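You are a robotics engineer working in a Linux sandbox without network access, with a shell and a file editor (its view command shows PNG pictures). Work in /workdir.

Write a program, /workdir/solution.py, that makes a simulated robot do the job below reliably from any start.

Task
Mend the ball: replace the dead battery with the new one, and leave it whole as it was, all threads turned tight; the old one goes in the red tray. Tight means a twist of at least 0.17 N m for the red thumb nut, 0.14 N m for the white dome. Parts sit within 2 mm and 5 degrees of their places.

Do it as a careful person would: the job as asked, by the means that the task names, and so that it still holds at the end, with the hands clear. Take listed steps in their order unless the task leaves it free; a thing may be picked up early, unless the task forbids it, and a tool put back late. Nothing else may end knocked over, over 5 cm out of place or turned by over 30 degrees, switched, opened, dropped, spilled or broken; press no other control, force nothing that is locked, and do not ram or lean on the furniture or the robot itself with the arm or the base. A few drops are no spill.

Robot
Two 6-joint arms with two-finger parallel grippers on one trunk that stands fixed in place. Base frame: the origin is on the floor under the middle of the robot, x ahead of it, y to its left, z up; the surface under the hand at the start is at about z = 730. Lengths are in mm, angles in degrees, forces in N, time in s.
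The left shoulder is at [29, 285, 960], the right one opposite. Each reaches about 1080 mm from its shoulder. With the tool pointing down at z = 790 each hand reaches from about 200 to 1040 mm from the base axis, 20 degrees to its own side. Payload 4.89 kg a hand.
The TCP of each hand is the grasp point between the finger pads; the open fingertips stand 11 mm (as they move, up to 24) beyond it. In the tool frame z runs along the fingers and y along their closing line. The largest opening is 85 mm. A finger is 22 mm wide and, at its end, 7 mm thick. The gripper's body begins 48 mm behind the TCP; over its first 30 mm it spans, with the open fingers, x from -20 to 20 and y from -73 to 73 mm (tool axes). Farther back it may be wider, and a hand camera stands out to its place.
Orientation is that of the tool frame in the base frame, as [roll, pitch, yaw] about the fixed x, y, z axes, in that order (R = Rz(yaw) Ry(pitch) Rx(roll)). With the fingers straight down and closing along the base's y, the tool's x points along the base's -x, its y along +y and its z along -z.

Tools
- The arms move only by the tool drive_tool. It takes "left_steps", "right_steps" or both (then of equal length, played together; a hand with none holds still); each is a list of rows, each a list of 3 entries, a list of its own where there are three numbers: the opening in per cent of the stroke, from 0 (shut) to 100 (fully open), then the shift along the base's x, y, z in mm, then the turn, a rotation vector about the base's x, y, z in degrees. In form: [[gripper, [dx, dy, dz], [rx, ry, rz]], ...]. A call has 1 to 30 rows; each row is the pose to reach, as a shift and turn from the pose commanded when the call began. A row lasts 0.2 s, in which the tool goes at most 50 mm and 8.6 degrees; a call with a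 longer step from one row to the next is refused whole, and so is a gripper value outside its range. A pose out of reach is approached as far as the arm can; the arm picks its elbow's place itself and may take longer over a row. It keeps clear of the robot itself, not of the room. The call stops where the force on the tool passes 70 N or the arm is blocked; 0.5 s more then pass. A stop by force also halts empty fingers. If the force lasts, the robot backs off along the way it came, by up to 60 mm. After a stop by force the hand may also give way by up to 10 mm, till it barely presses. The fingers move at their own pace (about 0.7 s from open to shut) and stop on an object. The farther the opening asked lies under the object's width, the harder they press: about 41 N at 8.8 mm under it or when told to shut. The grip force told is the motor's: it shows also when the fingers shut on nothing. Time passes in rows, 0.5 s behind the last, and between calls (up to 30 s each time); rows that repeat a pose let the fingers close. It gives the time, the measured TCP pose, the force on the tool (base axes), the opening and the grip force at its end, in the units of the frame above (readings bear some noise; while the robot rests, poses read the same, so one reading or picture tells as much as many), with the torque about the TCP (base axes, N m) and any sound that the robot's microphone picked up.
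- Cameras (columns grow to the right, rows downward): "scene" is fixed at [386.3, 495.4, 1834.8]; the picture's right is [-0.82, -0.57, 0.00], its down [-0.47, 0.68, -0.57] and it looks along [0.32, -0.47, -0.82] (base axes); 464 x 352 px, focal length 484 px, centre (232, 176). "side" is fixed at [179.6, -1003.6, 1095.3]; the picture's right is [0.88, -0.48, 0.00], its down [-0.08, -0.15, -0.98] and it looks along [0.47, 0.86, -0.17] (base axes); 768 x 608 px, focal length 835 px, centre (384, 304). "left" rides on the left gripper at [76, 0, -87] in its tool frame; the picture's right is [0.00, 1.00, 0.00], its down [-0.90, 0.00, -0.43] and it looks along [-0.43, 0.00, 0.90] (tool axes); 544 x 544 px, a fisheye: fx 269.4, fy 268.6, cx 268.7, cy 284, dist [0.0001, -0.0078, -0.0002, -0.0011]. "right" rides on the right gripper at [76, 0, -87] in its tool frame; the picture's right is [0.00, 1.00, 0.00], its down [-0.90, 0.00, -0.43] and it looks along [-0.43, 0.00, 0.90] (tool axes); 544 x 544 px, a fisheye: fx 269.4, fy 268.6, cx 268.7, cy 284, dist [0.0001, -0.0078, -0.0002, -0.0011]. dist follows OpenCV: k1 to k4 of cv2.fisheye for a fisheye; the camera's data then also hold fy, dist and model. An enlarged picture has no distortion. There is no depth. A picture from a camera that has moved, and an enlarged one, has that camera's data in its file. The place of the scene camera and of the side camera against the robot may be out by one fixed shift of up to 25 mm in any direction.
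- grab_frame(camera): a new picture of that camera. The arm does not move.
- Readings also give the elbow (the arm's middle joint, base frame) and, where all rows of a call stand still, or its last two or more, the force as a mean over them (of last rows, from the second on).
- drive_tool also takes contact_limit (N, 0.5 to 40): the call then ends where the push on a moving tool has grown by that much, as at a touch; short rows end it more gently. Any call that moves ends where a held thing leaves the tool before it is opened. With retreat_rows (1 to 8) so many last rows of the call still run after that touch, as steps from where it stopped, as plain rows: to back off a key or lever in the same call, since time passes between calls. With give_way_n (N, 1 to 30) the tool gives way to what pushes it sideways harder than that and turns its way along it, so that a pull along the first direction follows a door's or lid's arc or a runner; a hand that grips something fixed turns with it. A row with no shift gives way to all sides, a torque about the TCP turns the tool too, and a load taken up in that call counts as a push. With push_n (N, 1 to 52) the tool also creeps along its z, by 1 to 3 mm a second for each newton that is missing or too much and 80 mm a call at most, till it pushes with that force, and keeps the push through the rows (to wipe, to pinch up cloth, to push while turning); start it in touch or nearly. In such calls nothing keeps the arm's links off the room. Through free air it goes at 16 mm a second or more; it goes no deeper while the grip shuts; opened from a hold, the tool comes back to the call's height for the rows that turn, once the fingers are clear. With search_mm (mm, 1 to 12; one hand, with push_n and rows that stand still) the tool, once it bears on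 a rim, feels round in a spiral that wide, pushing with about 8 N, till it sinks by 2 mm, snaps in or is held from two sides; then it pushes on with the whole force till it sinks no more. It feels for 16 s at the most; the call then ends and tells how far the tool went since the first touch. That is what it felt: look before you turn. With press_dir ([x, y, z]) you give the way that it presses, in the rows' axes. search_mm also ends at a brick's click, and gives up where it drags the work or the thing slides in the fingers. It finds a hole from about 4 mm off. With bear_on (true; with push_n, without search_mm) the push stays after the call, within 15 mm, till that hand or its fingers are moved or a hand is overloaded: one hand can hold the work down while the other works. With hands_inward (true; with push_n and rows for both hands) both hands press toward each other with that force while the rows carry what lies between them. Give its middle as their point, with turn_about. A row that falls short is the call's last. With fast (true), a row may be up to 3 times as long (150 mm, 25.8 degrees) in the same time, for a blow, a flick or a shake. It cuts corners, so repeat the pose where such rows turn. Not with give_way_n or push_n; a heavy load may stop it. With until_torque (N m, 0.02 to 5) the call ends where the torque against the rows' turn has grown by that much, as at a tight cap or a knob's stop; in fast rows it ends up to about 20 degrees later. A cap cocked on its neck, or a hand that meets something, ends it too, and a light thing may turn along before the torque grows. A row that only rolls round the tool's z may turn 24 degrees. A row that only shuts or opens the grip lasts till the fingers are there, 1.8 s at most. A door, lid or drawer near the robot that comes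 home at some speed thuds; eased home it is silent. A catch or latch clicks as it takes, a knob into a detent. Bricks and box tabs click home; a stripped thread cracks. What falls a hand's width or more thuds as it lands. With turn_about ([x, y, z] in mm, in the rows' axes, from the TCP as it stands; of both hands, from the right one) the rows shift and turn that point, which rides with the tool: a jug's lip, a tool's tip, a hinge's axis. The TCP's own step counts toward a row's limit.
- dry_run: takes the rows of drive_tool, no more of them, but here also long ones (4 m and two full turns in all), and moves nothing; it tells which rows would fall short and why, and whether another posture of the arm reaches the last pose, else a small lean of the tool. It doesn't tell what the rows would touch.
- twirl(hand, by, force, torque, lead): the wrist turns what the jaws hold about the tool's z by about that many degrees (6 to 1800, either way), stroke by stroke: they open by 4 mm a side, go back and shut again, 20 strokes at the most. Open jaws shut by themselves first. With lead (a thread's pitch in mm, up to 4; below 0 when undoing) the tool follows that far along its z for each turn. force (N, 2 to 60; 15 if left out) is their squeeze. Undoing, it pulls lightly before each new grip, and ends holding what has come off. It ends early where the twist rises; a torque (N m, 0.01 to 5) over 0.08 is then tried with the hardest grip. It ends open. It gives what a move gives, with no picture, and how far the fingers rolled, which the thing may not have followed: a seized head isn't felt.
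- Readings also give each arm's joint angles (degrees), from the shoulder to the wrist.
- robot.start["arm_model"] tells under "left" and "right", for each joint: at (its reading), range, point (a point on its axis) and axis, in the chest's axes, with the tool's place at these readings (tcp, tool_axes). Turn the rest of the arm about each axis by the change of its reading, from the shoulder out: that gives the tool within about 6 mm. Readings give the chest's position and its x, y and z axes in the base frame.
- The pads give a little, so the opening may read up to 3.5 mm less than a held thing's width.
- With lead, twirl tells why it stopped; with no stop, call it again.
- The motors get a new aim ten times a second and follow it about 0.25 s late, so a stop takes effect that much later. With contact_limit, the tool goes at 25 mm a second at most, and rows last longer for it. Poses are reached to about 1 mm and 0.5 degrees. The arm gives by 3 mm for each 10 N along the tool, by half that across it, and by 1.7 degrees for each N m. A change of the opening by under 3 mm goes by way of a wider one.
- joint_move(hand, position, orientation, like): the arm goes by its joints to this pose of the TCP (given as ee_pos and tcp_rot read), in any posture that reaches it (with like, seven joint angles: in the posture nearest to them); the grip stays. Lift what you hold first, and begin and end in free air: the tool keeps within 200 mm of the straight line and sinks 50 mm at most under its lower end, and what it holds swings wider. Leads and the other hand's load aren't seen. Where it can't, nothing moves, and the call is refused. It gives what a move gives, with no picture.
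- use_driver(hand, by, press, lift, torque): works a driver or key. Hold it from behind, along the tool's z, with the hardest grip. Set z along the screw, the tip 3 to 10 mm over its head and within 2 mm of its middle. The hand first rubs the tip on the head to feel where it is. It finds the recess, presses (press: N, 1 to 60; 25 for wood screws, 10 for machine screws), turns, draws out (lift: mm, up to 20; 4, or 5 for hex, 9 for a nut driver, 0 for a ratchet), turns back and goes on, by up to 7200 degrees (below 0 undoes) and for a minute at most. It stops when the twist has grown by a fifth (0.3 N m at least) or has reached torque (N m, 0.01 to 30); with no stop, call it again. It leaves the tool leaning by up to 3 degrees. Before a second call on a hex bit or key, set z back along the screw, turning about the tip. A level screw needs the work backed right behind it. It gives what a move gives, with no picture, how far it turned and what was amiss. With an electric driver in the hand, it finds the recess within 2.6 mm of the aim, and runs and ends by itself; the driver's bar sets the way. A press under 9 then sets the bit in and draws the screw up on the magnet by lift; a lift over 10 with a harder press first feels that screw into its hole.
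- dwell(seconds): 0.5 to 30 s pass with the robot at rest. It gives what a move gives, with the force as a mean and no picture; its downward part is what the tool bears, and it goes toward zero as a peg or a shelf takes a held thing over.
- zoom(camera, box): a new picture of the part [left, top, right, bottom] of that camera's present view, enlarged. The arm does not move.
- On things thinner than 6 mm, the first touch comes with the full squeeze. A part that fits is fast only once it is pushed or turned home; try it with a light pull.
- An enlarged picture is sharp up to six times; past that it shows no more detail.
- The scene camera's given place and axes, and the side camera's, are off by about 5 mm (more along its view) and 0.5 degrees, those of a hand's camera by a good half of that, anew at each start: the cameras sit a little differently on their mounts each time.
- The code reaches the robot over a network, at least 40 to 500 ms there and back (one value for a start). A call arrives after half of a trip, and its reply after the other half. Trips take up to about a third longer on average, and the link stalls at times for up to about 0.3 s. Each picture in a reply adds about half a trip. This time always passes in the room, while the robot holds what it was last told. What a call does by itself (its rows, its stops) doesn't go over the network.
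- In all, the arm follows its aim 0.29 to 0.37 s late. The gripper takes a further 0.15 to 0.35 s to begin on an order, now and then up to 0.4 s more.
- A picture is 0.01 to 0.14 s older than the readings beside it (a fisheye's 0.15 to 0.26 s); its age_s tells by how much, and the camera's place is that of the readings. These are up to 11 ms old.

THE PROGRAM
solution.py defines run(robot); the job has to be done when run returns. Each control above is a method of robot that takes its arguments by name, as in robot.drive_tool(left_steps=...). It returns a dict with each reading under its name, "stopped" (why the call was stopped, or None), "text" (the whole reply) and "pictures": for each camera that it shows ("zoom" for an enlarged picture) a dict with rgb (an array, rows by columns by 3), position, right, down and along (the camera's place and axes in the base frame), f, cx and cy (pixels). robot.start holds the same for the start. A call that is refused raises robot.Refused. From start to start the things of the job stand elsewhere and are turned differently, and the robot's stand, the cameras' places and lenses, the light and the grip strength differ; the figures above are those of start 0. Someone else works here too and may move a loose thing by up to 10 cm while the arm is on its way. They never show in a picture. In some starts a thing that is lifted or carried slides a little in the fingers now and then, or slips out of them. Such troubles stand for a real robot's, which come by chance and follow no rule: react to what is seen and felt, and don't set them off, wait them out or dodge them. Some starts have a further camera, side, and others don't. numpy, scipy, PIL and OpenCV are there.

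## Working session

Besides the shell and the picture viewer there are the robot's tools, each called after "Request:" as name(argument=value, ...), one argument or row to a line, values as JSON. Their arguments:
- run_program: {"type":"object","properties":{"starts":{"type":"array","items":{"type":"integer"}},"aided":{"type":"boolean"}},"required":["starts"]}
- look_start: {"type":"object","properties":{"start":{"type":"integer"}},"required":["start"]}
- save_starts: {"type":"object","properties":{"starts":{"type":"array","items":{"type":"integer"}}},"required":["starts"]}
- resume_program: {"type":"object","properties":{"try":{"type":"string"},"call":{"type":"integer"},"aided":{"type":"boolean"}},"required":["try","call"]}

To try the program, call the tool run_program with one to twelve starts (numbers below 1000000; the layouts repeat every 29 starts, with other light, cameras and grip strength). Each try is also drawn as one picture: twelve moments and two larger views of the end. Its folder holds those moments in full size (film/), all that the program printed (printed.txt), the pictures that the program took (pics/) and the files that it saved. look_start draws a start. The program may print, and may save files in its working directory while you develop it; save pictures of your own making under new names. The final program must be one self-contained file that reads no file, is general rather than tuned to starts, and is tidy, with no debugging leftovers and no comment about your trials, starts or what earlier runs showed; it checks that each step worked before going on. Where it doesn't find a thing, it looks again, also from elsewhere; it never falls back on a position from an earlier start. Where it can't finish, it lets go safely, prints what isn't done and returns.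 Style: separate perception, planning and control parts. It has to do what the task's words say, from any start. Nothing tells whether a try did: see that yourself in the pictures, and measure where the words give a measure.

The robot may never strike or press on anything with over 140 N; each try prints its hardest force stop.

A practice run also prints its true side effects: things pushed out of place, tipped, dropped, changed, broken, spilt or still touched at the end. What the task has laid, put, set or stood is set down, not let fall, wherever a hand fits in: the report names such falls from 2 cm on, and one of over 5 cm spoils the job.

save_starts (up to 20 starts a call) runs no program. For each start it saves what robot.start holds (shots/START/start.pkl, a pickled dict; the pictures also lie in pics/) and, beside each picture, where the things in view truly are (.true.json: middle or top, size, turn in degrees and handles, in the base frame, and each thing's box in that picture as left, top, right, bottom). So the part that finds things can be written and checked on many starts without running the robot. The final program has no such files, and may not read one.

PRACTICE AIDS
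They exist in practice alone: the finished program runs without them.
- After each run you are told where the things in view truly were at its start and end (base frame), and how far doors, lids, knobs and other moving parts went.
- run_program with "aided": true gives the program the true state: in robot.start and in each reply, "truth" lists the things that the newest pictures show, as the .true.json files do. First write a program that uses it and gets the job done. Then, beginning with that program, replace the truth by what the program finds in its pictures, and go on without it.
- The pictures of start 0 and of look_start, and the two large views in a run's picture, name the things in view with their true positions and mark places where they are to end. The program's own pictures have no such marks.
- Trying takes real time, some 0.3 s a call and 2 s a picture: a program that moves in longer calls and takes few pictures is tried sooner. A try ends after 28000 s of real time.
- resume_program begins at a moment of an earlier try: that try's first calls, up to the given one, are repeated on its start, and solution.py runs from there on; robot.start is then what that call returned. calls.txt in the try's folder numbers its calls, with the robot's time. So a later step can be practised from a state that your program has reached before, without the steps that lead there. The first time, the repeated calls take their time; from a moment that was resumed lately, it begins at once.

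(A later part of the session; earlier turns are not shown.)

```bash
cd /workdir; for d in runs/048_*; do echo == $d; awk '/MODE/{print} /INJECT|TIP/{on=1} on' $d/log.txt | grep -v -E "weight|confirm|SHORT|Not done" | cut -c1-170; done
```

```text
== runs/048_start147
[0 0s] MODE drop
[70 218s] INJECT white dome at [-69.5  75.5 167. ]
[71 220s]   MOVED white dome [774.0, 41.0, 897.0] 22.0 -> [617.0, 173.0, 766.0] 69.0 129
[71 220s] PRINT Trying again: dropped white dome.
[72 222s]    ['heard: thud']
[72 222s]   MOVED white dome [617.0, 173.0, 766.0] 69.0 -> [471.0, 157.0, 36.0] 63.0 131
[76 233s]     measure white dome [27, 28] q 0.26 rough off [13.9  3.  84.3] [807.1 -12.  774.6] err [ 337.1 -169.   738.6] yaw 0.0 tilt 160.2/130
[83 260s]     measure white dome [31, 32] q 0.07 rough off [ -2.9  -9.6 -19.2] [ 778.9 -343.7  786. ] err [ 308.9 -500.7  750. ] yaw 0.0 tilt 13.9/130
[92 299s]     measure white dome [35, 36] q 0.09 rough off [-15.2  17.9 -13.6] [969.2 132.1 780.5] err [499.2 -24.9 744.5] yaw 0.0 tilt 125.7/130
[100 337s]     measure white dome [38, 39] q 0.20 rough off [ 77.7 -24.8 -44.4] [510.  203.4 811.2] err [ 40.   46.4 775.2] yaw 0.0 tilt 74.9/130
[106 363s]     measure white dome [41, 42] q 0.10 rough off [-5.8 35.3 -2.6] [ 617.8 -328.   769.4] err [ 147.8 -485.   733.4] yaw 0.0 tilt 125.0/130
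[117 408s]     measure white dome [45, 46] q 0.15 rough off [ 10.2 -11.6 -11.4] [947.8 -94.4 778.2] err [ 477.8 -251.4  742.2] yaw 0.0 tilt 131.6/130
[125 442s]     measure white dome [48, 49] q 0.25 rough off [ -1.7 -49.9 -16.2] [1039.2  359.3  783. ] err [569.2 202.3 747. ] yaw 0.0 tilt 112.8/130
[125 442s] PRINT Stopped: the white dome is nowhere to be seen.
[128 462s] cpu 80 pictures 50
== runs/048_start148
[0 0s] MODE tip
[63 173s] TIP at [-119.1 -166.1   70.7] [693.5 -31.5 811.7   0.   76.  100.8]
[66 186s]   STOP drive_tool stopped in row 10 (left hand): the arm was blocked (forearm on something outside); the commanded pose is now the measured one [[694.9, -31.3, 
[66 186s] PRINT Trying again: stopped in row 10 (left hand): the arm was blocked (forearm on something outside); the commanded pose is now the measured one.
[71 210s]   STOP drive_tool stopped in row 26 (left hand): the arm was blocked (forearm on something outside); the commanded pose is now the measured one [[882.2, 370.7, 
[71 210s] PRINT While putting down: stopped in row 26 (left hand): the arm was blocked (forearm on something outside); the commanded pose is now the measured one.
[77 230s]     measure white dome [28, 29] q 0.33 rough off [12.2 -4.6 10.5] [691.3 -71.1 808.7] err [ 12.3  -2.1 -67.3] yaw 0.0 tilt 134.0/0
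[82 251s]     measure white dome [31, 32] q 0.20 rough off [ 10.8  -4.4 -10.7] [761.8 -65.6 777.5] err [ 12.8  11.4 -32.5] yaw 0.0 tilt 10.0/1
[86 267s]     measure white dome [33, 34] q 0.25 rough off [ 6.   6.8 10.8] [721.  -98.8 756. ] err [ 12.  -24.8 -55. ] yaw 0.0 tilt 132.7/0
[96 314s]     measure white dome [36, 37] q 0.07 rough off [ -9.1  29.9 -15.3] [ 785.1 -283.9  782.1] err [ 276.1 -703.9 -188.9] yaw 0.0 tilt 141.3/0
[102 352s]   MOVED electronics deck [821.0, 90.0, 828.0] -89.0 -> [825.0, 90.0, 829.0] -90.0 2
[102 352s]   MOVED red thumb nut [821.0, 90.0, 842.0] -89.0 -> [825.0, 90.0, 843.0] -90.0 2
[103 352s]     measure white dome [38, 39] q 0.22 rough off [25.8  3.2 -4.7] [866.6  89.2 771.5] err [  1.6 -15.8 -86.5] yaw 0.0 tilt 141.4/11
[104 366s]   MOVED electronics deck [825.0, 90.0, 829.0] -90.0 -> [821.0, 90.0, 828.0] -90.0 0
[105 366s]   MOVED red thumb nut [825.0, 90.0, 843.0] -90.0 -> [821.0, 90.0, 842.0] -90.0 0
[109 379s]     measure white dome [41, 42] q 0.21 rough off [-11.5 -10.9   6.8] [845.5 250.9 760. ] err [ 32.5 -11.1 -51. ] yaw 0.0 tilt 122.7/11
[116 409s]     measure white dome [44, 45] q 0.14 rough off [  6.2   8.1 -18.8] [827.8 -68.8 785.6] err [ 23.8 -11.8 -26.4] yaw 0.0 tilt 7.4/11
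[121 437s]   MOVED wiring chart [1045.0, 665.0, 863.0] -90.0 -> [1050.0, 666.0, 863.0] -89.0 0
[125 446s]     measure white dome [47, 48] q 0.24 rough off [ 25.8  17.9 -14.1] [950.2 434.1 781. ] err [  3.2  -2.9 -68. ] yaw 0.0 tilt 136.0/11
[133 486s]   MOVED electronics deck [821.0, 90.0, 828.0] -90.0 -> [806.0, 89.0, 828.0] -73.0 21
[133 486s]   MOVED red thumb nut [821.0, 90.0, 842.0] -90.0 -> [801.0, 89.0, 842.0] -73.0 21
[133 486s]   MOVED ball robot [821.0, 90.0, 790.0] -90.0 -> [820.0, 90.0, 793.0] -73.0 21
[134 486s]     measure white dome [50, 51] q 0.43 rough off [ 28.3 -34.6 -34.9] [914.8  53.8 801.7] err [ 32.8 -10.2 -57.3] yaw 0.0 tilt 120.4/15
[140 517s]     measure white dome [52, 53] q 0.14 rough off [  6.7  -2.7 -19.6] [ 604.8 -189.8  786.4] err [ -2.2 -30.8 -27.6] yaw 0.0 tilt 7.1/16
[148 551s]     measure white dome [55, 56] q 0.24 rough off [ 23.6 -28.6  -5.7] [556.6 158.  772.5] err [  4.6  45.  -40.5] yaw 0.0 tilt 153.6/16
[152 571s]     measure white dome [57, 58] q 0.28 rough off [ 20.7 -30.6  -7.3] [561.5 -91.  774.1] err [  0.5   6.  -38.9] yaw 0.0 tilt 147.5/16
[156 598s]   MOVED dead battery [793.0, 91.0, 805.0] -90.0 -> [790.0, 81.0, 797.0] -73.0 21
[160 609s]     measure white dome [60, 61] q 0.16 rough off [  1.7  -0.  -10.1] [919.6 350.  776.9] err [ 30.6  -6.  -36.1] yaw 0.0 tilt 10.6/16
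[165 640s] PRINT Stopped: the white dome is nowhere to be seen.
[172 670s]   MOVED white dome [902.0, 344.0, 782.0] -78.0 -> [925.0, 346.0, 767.0] -78.0 0
[176 682s] cpu 128 pictures 64
== runs/048_start149
[0 0s] MODE drop
[71 199s] INJECT white dome at [-30.2  34.2 167. ]
[72 202s]   MOVED white dome [864.0, -51.0, 898.0] 52.0 -> [732.0, 80.0, 766.0] 150.0 130
[72 202s] PRINT Trying again: dropped white dome.
[73 203s]   MOVED white dome [732.0, 80.0, 766.0] 150.0 -> [767.0, 35.0, 766.0] -167.0 130
[78 218s]     measure white dome [27, 28] q 0.26 rough off [ 16.7 -32.7  40.9] [854.7 -27.6 818.3] err [ 87.7 -62.6  52.3] yaw 0.0 tilt 68.7/130
[83 237s]     measure white dome [30, 31] q 0.88 rough off [-3.5 -1.3  1.7] [767.5  35.3 765. ] err [ 0.5  0.3 -1. ] yaw 0.0 tilt 130.4/130
[83 237s] turn_over
[83 237s]   grasp odd 2 width 7 [783.6 -21.8 801.9   1.3  -0.5 -12.2] in ball frame [-103.6   95.4   35.4]
[90 271s]   MOVED white dome [767.0, 35.0, 766.0] -167.0 -> [765.0, 36.0, 767.0] -162.0 134
[94 278s]   picked left 5.3 [783.1 -22.2 815.9   1.5  -0.4 -12.1]
[96 286s]   offered left 5.3 [771.   40.  939.6  -0.   75.   90.1] F [-0.7, -0.1, -0.8]
[98 291s]     gauge takeover [32] q 0.80 shift [-0.5  0.7  2.7] [719.1  -3.4 959.8] err [-0.9  0.6 -0.2] yaw 0.0 tilt 60.3/60 
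[101 299s]   taken 31.3 [727.  -43.1 982.9  13.7  59.3 -63. ] F [0.3, -0.4, -0.4] [0.6, -0.4, -0.3]
[110 323s]     gauge white dome [34] q 0.90 shift [ 0.1 -0.  -0.1] [737.8 103.9 781.3] err [-0.2 -0.1 -0.7] yaw 0.0 tilt 0.2/0 
[112 328s]   lowered 0.0 [737.6 103.7 766.6] err [-0.4 -0.3 -0.4] yaw 0.0 tilt 0.3/0 F [0.2, -0.2, 0.6] stance [738.  104.1 813.3  -0.    0.1  26.9]
[113 330s]   turned over
[118 340s]     measure white dome [35, 36] q 0.97 rough off [0.  0.  0.1] [737.5 103.7 766.5] err [-0.5 -0.3 -0.5] yaw 0.0 tilt 0.0/0
[118 340s] PRINT Stopped: step done.
[122 355s] cpu 27 pictures 37
== runs/048_start150
[0 0s] MODE tip
[64 185s] TIP at [-141.  -170.1   70.7] [621.2 -35.6 811.7   0.   76.  101.2]
[67 199s]   STOP drive_tool stopped in row 8 (left hand): the arm was blocked (forearm on something outside); the commanded pose is now the measured one [[621.6, -34.3, 8
[67 199s] PRINT Trying again: stopped in row 8 (left hand): the arm was blocked (forearm on something outside); the commanded pose is now the measured one.
[72 221s]   MOVED white dome [652.0, 253.0, 799.0] -30.0 -> [649.0, 256.0, 766.0] -35.0 129
[78 237s]     measure white dome [29, 30] q 0.96 rough off [ 2.9 -3.4 33.5] [648.6 255.6 766.1] err [-0.4 -0.4  0.1] yaw 0.0 tilt 129.0/129
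[78 237s] turn_over
[78 237s]   grasp odd 2 width 7 [ 690.4  214.1  803.6    0.     0.7 -105.7] in ball frame [-122.4  165.5   36.3]
[82 258s]   MOVED white dome [649.0, 256.0, 766.0] -35.0 -> [645.0, 256.0, 768.0] -37.0 134
[86 265s]   picked left 5.3 [ 689.9  213.7  817.5   -0.     0.7 -105.9]
[88 277s]   offered left 5.3 [671.2  40.  939.9   0.1  75.   90.1] F [-0.2, -0.7, -0.6]
[91 283s]     gauge takeover [31] q 0.92 shift [2.3 1.9 0.3] [725.8  -1.8 957.7] err [-0.2  0.2 -0.3] yaw 0.0 tilt 60.1/60 
[94 292s]   taken 32.1 [721.6 -42.4 981.5   9.3  59.6 -84.9] F [0.8, -0.5, 0.8] [-1.3, 0.8, -1.1]
[103 320s]     gauge white dome [33] q 0.92 shift [ 1.1  0.8 -2.2] [646.  247.4 779.2] err [-0.   0.4 -0.8] yaw 0.0 tilt 0.4/0 
[105 326s]   lowered 0.1 [645.6 247.9 766.9] err [-0.4 -0.1 -0.1] yaw 0.0 tilt 0.2/0 F [-0.4, 0.1, 1.1] stance [644.9 247.1 815.7   0.1  -0.1  34.3]
[106 328s]   turned over
[114 354s]     measure white dome [34, 35] q 0.95 rough off [-0.1  0.4  0.4] [645.7 247.5 766.5] err [-0.3 -0.5 -0.5] yaw 0.0 tilt 0.0/0
[114 354s] PRINT Stopped: step done.
[116 362s] cpu 16 pictures 36
== runs/048_start151
[0 0s] MODE tip
[64 207s] TIP at [ 13.  236.   70.7] [807.5 312.7 811.8   0.   76.  125.8]
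[68 225s]   MOVED white dome [836.0, 274.0, 800.0] -147.0 -> [832.0, 283.0, 766.0] -143.0 129
[71 237s] PRINT Trying again: tipped the dome.
[77 253s]     measure white dome [28, 29] q 0.29 rough off [-68.3 -36.5 -25.2] [890.2  76.9 880.7] err [  58.2 -206.1  114.7] yaw 0.0 tilt 33.9/129
[82 272s]     measure white dome [31, 32] q 0.89 rough off [-3.9 -8.   0.4] [831.9 282.  766.7] err [-0.1 -1.   0.7] yaw 0.0 tilt 129.1/129
[82 272s] turn_over
[82 272s]   grasp odd 4 width 7 [891.9 288.8 801.5  -2.7   0.9 -55.2] in ball frame [ 10.8 242.   36.8]
[90 302s]   picked left 4.7 [892.8 288.4 816.1  -2.8   1.  -55.1]
[92 314s]   offered left 4.7 [721.1  40.  939.8   0.1  74.9  90.1] F [0.2, -0.6, -0.7]
[94 320s]     gauge takeover [33] q 0.92 shift [ 2.2 -1.3  1.7] [775.1  -5.2 958.4] err [ 0.1 -0.2  0.4] yaw 0.0 tilt 59.0/59 
[97 329s]   taken 31.5 [770.8 -44.9 982.2  17.7  57.3 -75.6] F [-0.8, 1.1, -0.5] [0.2, -0.9, -0.4]
[106 356s]     gauge white dome [35] q 0.90 shift [ 0.3  0.  -1.6] [675.9 139.2 780.6] err [-0.1  0.2 -0.4] yaw 0.0 tilt 0.4/0 
[108 362s]   lowered -0.1 [674.7 140.2 766.8] err [-0.3 -0.8 -0.2] yaw 0.0 tilt 0.1/0 F [-0.6, -0.3, 1.5] stance [674.2 139.9 815.    0.2   0.4  30. ]
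[109 364s]   turned over
[117 389s]     measure white dome [36, 37] q 0.95 rough off [-0.1 -0.3 -0. ] [674.8 140.5 766.8] err [-0.2 -0.5 -0.2] yaw 0.0 tilt 0.1/0
[117 389s] PRINT Stopped: step done.
[119 398s] cpu 26 pictures 38
== runs/048_start152
[0 0s] MODE drop
[66 183s] INJECT white dome at [-10.4  34.8 167. ]
[67 185s]   MOVED white dome [821.0, -58.0, 897.0] 60.0 -> [722.0, 121.0, 766.0] 49.0 130
[67 185s] PRINT Trying again: dropped white dome.
[68 187s]   MOVED white dome [722.0, 121.0, 766.0] 49.0 -> [766.0, 141.0, 766.0] 81.0 130
[69 192s]   MOVED white dome [766.0, 141.0, 766.0] 81.0 -> [771.0, 140.0, 766.0] 91.0 130
[73 200s]     measure white dome [28, 29] q 0.32 rough off [-5.7  9.7 92. ] [827.9 -69.1 766.8] err [  56.9 -209.1    0.8] yaw 0.0 tilt 146.3/130
[78 223s]     measure white dome [31, 32] q 1.00 rough off [-1.1 -2.5  0.9] [771.1 140.5 766. ] err [ 0.1  0.5 -0. ] yaw 0.0 tilt 131.0/130
[78 223s] turn_over
[78 223s]   grasp odd 4 width 7 [831.  145.  801.5   3.   -0.9  67. ] in ball frame [-49.8 200.2  36.3]
[84 255s]   MOVED white dome [771.0, 140.0, 766.0] 91.0 -> [770.0, 139.0, 767.0] 95.0 134
[88 262s]   picked left 5.8 [832.3 144.4 815.7   2.9  -0.9  67.1]
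[90 272s]   offered left 5.8 [721.1  39.9 939.8  -0.2  75.   89.8] F [-0.2, -0.2, -0.1]
[92 277s]     gauge takeover [33] q 0.93 shift [-1.1 -1.1  2.6] [669.4  -5.6 959.9] err [ 0.4  0.4 -0.1] yaw 0.0 tilt 58.7/58 
[95 286s]   taken 31.7 [675.5 -45.  984.3  15.7  57.4 -62.4] F [1.0, -0.8, -0.1] [-1.2, 0.2, -0.5]
[104 312s]     gauge white dome [35] q 0.91 shift [ 0.5  0.4 -0.9] [758.  132.4 780.6] err [-0.   0.4 -0.4] yaw 0.0 tilt 0.3/0 
[106 318s]   lowered -0.1 [759.1 132.3 766.6] err [ 0.1  0.3 -0.4] yaw 0.0 tilt 0.2/0 F [-0.3, 0.0, 1.5] stance [757.8 131.8 814.1   0.    0.3  28.1]
[107 320s]   turned over
[112 331s]     measure white dome [36, 37] q 0.98 rough off [0.4 0.3 0.1] [758.7 132.  766.4] err [-0.3  0.  -0.6] yaw 0.0 tilt 0.0/0
[112 331s] PRINT Stopped: step done.
[116 347s] cpu 29 pictures 38
== runs/048_start153
[0 0s] MODE drop
[64 170s] INJECT white dome at [-15.1  45.  167. ]
[65 172s]   MOVED white dome [767.0, 1.0, 897.0] 62.0 -> [797.0, 180.0, 766.0] 60.0 131
[65 172s] PRINT Trying again: dropped white dome.
[71 186s]     measure white dome [27, 28] q 0.35 rough off [13.9 25.2 82.6] [757.2 -34.9 776.3] err [ -39.8 -213.9   10.3] yaw 0.0 tilt 120.0/131
[79 220s]     measure white dome [31, 32] q 0.78 rough off [ 2.6 -3.4  0.5] [797.4 179.4 766.5] err [0.4 0.4 0.5] yaw 0.0 tilt 130.5/131
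[79 220s] turn_over
[79 220s]   grasp odd 2 width 7 [818.5 124.1 803.4   1.3  -0.7  -7. ] in ball frame [ 26.5 189.4  36.7]
[87 246s]   picked left 5.8 [818.2 124.2 817.6   1.2  -0.6  -6.9]
[89 256s]   offered left 5.8 [670.9  40.  939.8  -0.   74.9  89.9] F [-0.9, -0.6, -0.5]
[91 261s]     gauge takeover [33] q 0.82 shift [-0.7  0.   1.7] [618.4  -3.6 958.5] err [ 0.4  0.4 -0.5] yaw 0.0 tilt 60.3/60 
[94 269s]   taken 31.6 [624.5 -43.6 981.7  22.1  57.6 -55.1] F [0.5, 0.8, -0.1] [-1.0, -0.2, 0.0]
[103 294s]     gauge white dome [35] q 0.93 shift [ 0.3  0.1 -0.7] [705.3 179.5 781.5] err [ 0.3 -0.5 -0.5] yaw 0.0 tilt 0.1/0 
[105 300s]   lowered -0.3 [706.2 180.5 766.5] err [ 0.2 -0.5 -0.5] yaw 0.0 tilt 0.2/0 F [-0.2, -0.6, 0.7] stance [705.8 179.9 813.8  -0.    0.2  34.4]
[106 301s]   turned over
[111 311s]     measure white dome [36, 37] q 0.95 rough off [-0.2  0.1  0.4] [706.4 180.3 766.1] err [ 0.4 -0.7 -0.9] yaw 0.0 tilt 0.0/0
[111 311s] PRINT Stopped: step done.
[114 321s] cpu 31 pictures 38
== runs/048_start154
[0 0s] MODE drop
[64 182s] INJECT white dome at [ 27.   90.2 167. ]
[65 185s]   MOVED white dome [788.0, 96.0, 896.0] 29.0 -> [776.0, 252.0, 766.0] -123.0 130
[65 185s] PRINT Trying again: dropped white dome.
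[71 200s]     measure white dome [27, 28] q 0.20 rough off [14.5 -6.7 87.7] [756.4  47.5 770.2] err [ -19.6 -203.5    4.2] yaw 0.0 tilt 122.7/129
[76 220s]     measure white dome [30, 31] q 1.00 rough off [0.7 0.7 0.8] [775.3 251.3 766.1] err [-0.7  0.3  0.1] yaw 0.0 tilt 129.9/129
[76 220s] turn_over
[76 220s]   grasp odd 2 width 7 [ 752.4  197.6  804.5    0.4   -0.4 -174.5] in ball frame [  4.3 211.1  36.3]
[81 246s]   MOVED white dome [776.0, 251.0, 766.0] -123.0 -> [777.0, 252.0, 767.0] -130.0 134
[85 253s]   picked left 5.9 [ 752.8  197.7  818.6    0.4   -0.3 -174.6]
[88 267s]   offered left 5.9 [670.8  40.2 939.6  -0.   75.   90. ] F [1.0, 0.1, -0.2]
[90 272s]     gauge takeover [32] q 0.94 shift [ 1.1 -0.1  1.6] [722.9  -2.8 957.9] err [-0.1  0.2 -0.1] yaw 0.0 tilt 59.9/60 
[93 281s]   taken 32.0 [716.9 -42.9 981.   25.5  56.3 -69. ] F [-0.5, 0.1, 0.2] [0.7, -0.1, -1.1]
[102 308s]     gauge white dome [34] q 0.94 shift [-0.7 -0.8 -0.4] [657.9 207.3 781.4] err [-0.1  0.3 -0.6] yaw 0.0 tilt 0.3/0 
[104 314s]   lowered -0.5 [658.2 209.  766.3] err [ 0.2  0.  -0.7] yaw 0.0 tilt 0.1/0 F [0.1, -0.1, 0.0] stance [658.9 208.9 813.3   0.1   0.3  36. ]
[105 316s]   turned over
[113 342s]     measure white dome [35, 36] q 0.96 rough off [ 0.2 -0.2 -0.7] [657.9 209.2 767. ] err [-0.1  0.2 -0. ] yaw 0.0 tilt 0.0/0
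[113 342s] PRINT Stopped: step done.
[115 350s] cpu 27 pictures 37
== runs/048_start155
[0 0s] MODE tip
[70 191s] TIP at [-127.1 -174.3   70.7] [ 663.7 -150.4  811.7    0.    76.   132.1]
[76 205s]   STOP drive_tool stopped in row 2 (right hand): the force on the tool passed its limit at 303 N (the readings are from after the stop); the commanded pose is n
[76 205s]   MOVED white dome [692.0, -183.0, 855.0] 36.0 -> [702.0, -261.0, 767.0] 90.0 0
[76 205s] PRINT Trying again: stopped in row 2 (right hand): the force on the tool passed its limit at 303 N (the readings are from after the stop); the commanded pose is
[77 211s]   STOP drive_tool stopped in row 1 (right hand): the force on the tool passed its limit at 83 N (the readings are from after the stop); the commanded pose is no
[77 211s]   MOVED white dome [702.0, -261.0, 767.0] 90.0 -> [715.0, -280.0, 767.0] 82.0 0
[77 211s]   MOVED red tray [823.0, -190.0, 744.0] -89.0 -> [829.0, -189.0, 744.0] -87.0 0
[77 211s] PRINT Trying again: stopped in row 1 (right hand): the force on the tool passed its limit at 83 N (the readings are from after the stop); the commanded pose is 
[78 212s]   STOP drive_tool stopped in row 1 (right hand): the arm was blocked (forearm on something outside); the commanded pose is now the measured one []
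[78 212s] PRINT Trying again: stopped in row 1 (right hand): the arm was blocked (forearm on something outside); the commanded pose is now the measured one.
[80 214s]   STOP drive_tool stopped in row 2 (right hand): the arm was blocked (forearm on something outside); the commanded pose is now the measured one []
[80 214s] PRINT Trying again: stopped in row 2 (right hand): the arm was blocked (forearm on something outside); the commanded pose is now the measured one.
[86 227s]     measure white dome [27, 28] q 0.44 rough off [14.3 19.6 90.1] [808.  -28.8 767.5] err [ 90.  250.2   0.5] yaw 0.0 tilt 141.5/0
[91 247s]     measure white dome [30, 31] q 0.98 rough off [1.3 8.8 0.1] [ 718.  -279.4  766.7] err [-0.  -0.4 -0.3] yaw 0.0 tilt 0.0/0
[91 247s] PRINT Stopped: step done.
[93 254s] cpu 19 pictures 32
== runs/048_start156
[0 0s] MODE drop
[67 183s] INJECT white dome at [ -9.9  58.  167. ]
[68 185s]   MOVED white dome [818.0, 163.0, 897.0] 54.0 -> [821.0, 289.0, 766.0] -43.0 130
[68 185s] PRINT Trying again: dropped white dome.
[74 199s]     measure white dome [27, 28] q 0.24 rough off [-64.7 -70.6 -28.2] [886.7 211.5 886.7] err [ 65.7 -78.5 120.7] yaw 0.0 tilt 76.5/130
[79 220s]     measure white dome [30, 31] q 0.90 rough off [-1.5 -2.9  0.4] [821.5 288.9 766.3] err [ 0.5 -1.1  0.3] yaw 0.0 tilt 130.5/130
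[79 220s] turn_over
[79 220s]   grasp odd 2 width 7 [879.7 279.2 803.6  -1.   -0.7 -71.5] in ball frame [  0.5 148.8  36.7]
[83 239s]   MOVED white dome [821.0, 290.0, 766.0] -43.0 -> [819.0, 291.0, 767.0] -51.0 134
[87 246s]   picked left 5.4 [879.7 279.5 817.4  -0.9  -0.7 -71.6]
[89 258s]   offered left 5.4 [721.1  39.8 939.5   0.1  75.   90.1] F [0.6, 0.3, 0.2]
[91 264s]     gauge takeover [32] q 0.90 shift [1.7 1.  1.2] [774.7  -3.4 957.6] err [ 0.7  0.6 -0.4] yaw 0.0 tilt 59.1/59 
[94 272s]   taken 32.2 [768.8 -42.9 981.7  14.5  58.  -81.5] F [0.9, -0.3, 1.3] [-1.3, 0.8, -1.0]
[103 296s]     gauge white dome [34] q 0.91 shift [ 0.5 -0.2 -0.1] [690.   -0.  780.9] err [ 0.  -0.  -1.1] yaw 0.0 tilt 0.4/0 
[105 301s]   lowered -0.5 [690.    0.4 766.1] err [ 0.  -0.6 -0.9] yaw 0.0 tilt 0.2/0 F [0.3, -0.6, -0.6] stance [689.8   0.2 812.8   0.1   0.2  23.3]
[106 303s]   turned over
[115 329s]     measure white dome [35, 36] q 0.93 rough off [ 0.2 -0.3 -0.3] [689.8   0.7 766.4] err [-0.2 -0.3 -0.6] yaw 0.0 tilt 0.0/0
[115 329s] PRINT Stopped: step done.
[118 340s] cpu 28 pictures 37
```

```bash
cd /workdir && mkdir -p dev/keep/v6 && cp src/*.py dev/keep/v6/ && wc -l src/*.py && ls runs | tail -20 && tail -40 runs/048_start155/log.txt && tail -30 runs/048_start155/calls.txt
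```

```text
  106 src/a_geometry.py
  187 src/b_things.py
  388 src/c_perception.py
  356 src/d_planning.py
  632 src/e_control.py
 1669 total
043_start311
044_start141
044_start142
044_start143
044_start144
044_start146
044_start302
045_start142
046_start144
047_start144
048_start147
048_start148
048_start149
048_start150
048_start151
048_start152
048_start153
048_start154
048_start155
048_start156
[0 0s] MODE tip
[8 11s] ball [817.2  -8.1 730. ] right [array([ 6.7, -6.1]), array([ 5.6, -6. ])]
[20 31s]     knob [4, 6, 7, 8, 9] q 0.93 shift [ 3.9 -1.7  1.5] [821.1  -9.7 837.5] err [0.1 0.3 1.5] yaw 0.0 tilt 0.0/0 [-1.3 -0.5  1.9 -0.3  0.  -0. ]
[23 40s]     knob [4, 6, 7, 8, 9] q 0.92 shift [-0. -0.  0.] [821.1  -9.7 835.8] err [ 0.1  0.3 -0.2] yaw 0.0 tilt 0.0/0 [-1.3 -1.3  3.5 -0.2  0.  -0. ]
[38 72s]     knob [11, 13, 14, 15, 16] q 0.92 shift [0. 0. 0.] [821.1  -9.7 835.8] err [ 0.1  0.3 -0.2] yaw 0.0 tilt 0.0/0 [ 0.1 -1.   1.1  0.1 -0.4 -0.3]
[38 72s] ball [821.1  -9.7 729.8]
[45 95s]     measure red tray [18, 19] q 0.73 rough off [6.1 4.5 0.1] [ 820.8 -189.8  743.9] err [-0.2  0.2 -0.1] yaw -180.0 tilt 0.0/0
[52 116s]     measure new battery [20, 21] q 0.97 rough off [ 4.2  4.3 -0.3] [851.2 191.  744.3] err [0.2 0.  0.3] yaw 0.5 tilt 0.0/0
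[58 135s]     measure white dome [22, 23] q 0.75 rough off [ 0.2 -0.1 -0.2] [820.9  -9.6 836. ] err [-0.1  0.4 -0. ] yaw 0.0 tilt 0.1/0
[58 135s] take_off white dome
[61 140s]     confirm white dome [24] q 0.74 shift [-0.1 -0.1  0. ] [820.9  -9.7 836. ] err [-0.1  0.3 -0. ] yaw 0.0 tilt 0.1/0 
[63 143s]     confirm white dome [25] q 0.71 shift [-0.1 -0.1  0. ] [820.8  -9.7 836. ] err [-0.2  0.3 -0. ] yaw 0.0 tilt 0.1/0 
[64 183s]   STOP twirl it has come off its thread and is still held []
[64 183s]   twirl -510.0
[67 187s]   weight 0.9
[69 191s]   weight 0.5
[70 191s] TIP at [-127.1 -174.3   70.7] [ 663.7 -150.4  811.7    0.    76.   132.1]
[72 200s]   SHORT [ 0.6  0.2 44.6  0.5  6.2  0.5] [ 663.7 -150.4  826.7    0.    76.   132.1]
[73 201s]   SHORT [ 0.4  0.3 59.6  0.5  6.3  0.5] [ 663.7 -150.4  811.7    0.    76.   132.1]
[74 202s]   SHORT [ 0.4  0.3 59.6  0.5  6.3  0.6] [ 663.7 -150.4  811.7    0.    76.   132.1]
[75 203s]   SHORT [ 0.4  0.3 59.6  0.5  6.3  0.6] [ 663.7 -150.4  811.7    0.    76.   132.1]
[76 205s]   STOP drive_tool stopped in row 2 (right hand): the force on the tool passed its limit at 303 N (the readings are from after the stop); the commanded pose is now the measured on []
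[76 205s]   MOVED white dome [692.0, -183.0, 855.0] 36.0 -> [702.0, -261.0, 767.0] 90.0 0
[76 205s] PRINT Trying again: stopped in row 2 (right hand): the force on the tool passed its limit at 303 N (the readings are from after the stop); the commanded pose is now the measured one.
[77 211s]   STOP drive_tool stopped in row 1 (right hand): the force on the tool passed its limit at 83 N (the readings are from after the stop); the commanded pose is now the measured one []
[77 211s]   MOVED white dome [702.0, -261.0, 767.0] 90.0 -> [715.0, -280.0, 767.0] 82.0 0
[77 211s]   MOVED red tray [823.0, -190.0, 744.0] -89.0 -> [829.0, -189.0, 744.0] -87.0 0
[77 211s] PRINT Trying again: stopped in row 1 (right hand): the force on the tool passed its limit at 83 N (the readings are from after the stop); the commanded pose is now the measured one.
[78 212s]   STOP drive_tool stopped in row 1 (right hand): the arm was blocked (forearm on something outside); the commanded pose is now the measured one []
[78 212s] PRINT Trying again: stopped in row 1 (right hand): the arm was blocked (forearm on something outside); the commanded pose is now the measured one.
[79 213s]   SHORT [  1.1   0.4 104.    0.2   0.3   0.3] [ 968.9 -364.2  953.9  -83.3   19.5   16.9]
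[80 214s]   STOP drive_tool stopped in row 2 (right hand): the arm was blocked (forearm on something outside); the commanded pose is now the measured one []
[80 214s] PRINT Trying again: stopped in row 2 (right hand): the arm was blocked (forearm on something outside); the commanded pose is now the measured one.
[81 215s]   SHORT [114.8 269.2  92.5  83.7  12.4  51.6] [853.2 -95.6 949.7   0.    0.  -35. ]
[86 227s]     measure white dome [27, 28] q 0.44 rough off [14.3 19.6 90.1] [808.  -28.8 767.5] err [ 90.  250.2   0.5] yaw 0.0 tilt 141.5/0
[91 247s]     measure white dome [30, 31] q 0.98 rough off [1.3 8.8 0.1] [ 718.  -279.4  766.7] err [-0.  -0.4 -0.3] yaw 0.0 tilt 0.0/0
[91 247s] PRINT Stopped: step done.
[93 254s] PRINT Not done: take off the red thumb nut, take off the deck, put the dead battery in the tray, fit the new battery, fit the deck, fit the red thumb nut, fit the white dome, see that the dead battery lies in the tray.
[93 254s] cpu 19 pictures 32
64 183.0 s twirl
65 184.3 s drive_tool
66 185.8 s drive_tool
67 187.4 s dwell
68 189.1 s drive_tool
69 190.7 s dwell
70 190.7 s grab_frame
71 197.6 s drive_tool
72 199.7 s drive_tool
73 200.8 s drive_tool
74 201.9 s drive_tool
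75 203.0 s drive_tool
76 205.3 s drive_tool
77 211.2 s drive_tool
78 212.2 s drive_tool
79 213.2 s drive_tool
80 214.4 s drive_tool
81 215.4 s drive_tool
82 220.0 s drive_tool
83 222.3 s drive_tool
84 222.4 s zoom
85 226.7 s drive_tool
86 226.8 s zoom
87 236.8 s grab_frame
88 242.7 s drive_tool
89 242.8 s zoom
90 247.2 s drive_tool
91 247.3 s zoom
92 252.4 s drive_tool
93 254.5 s drive_tool
```

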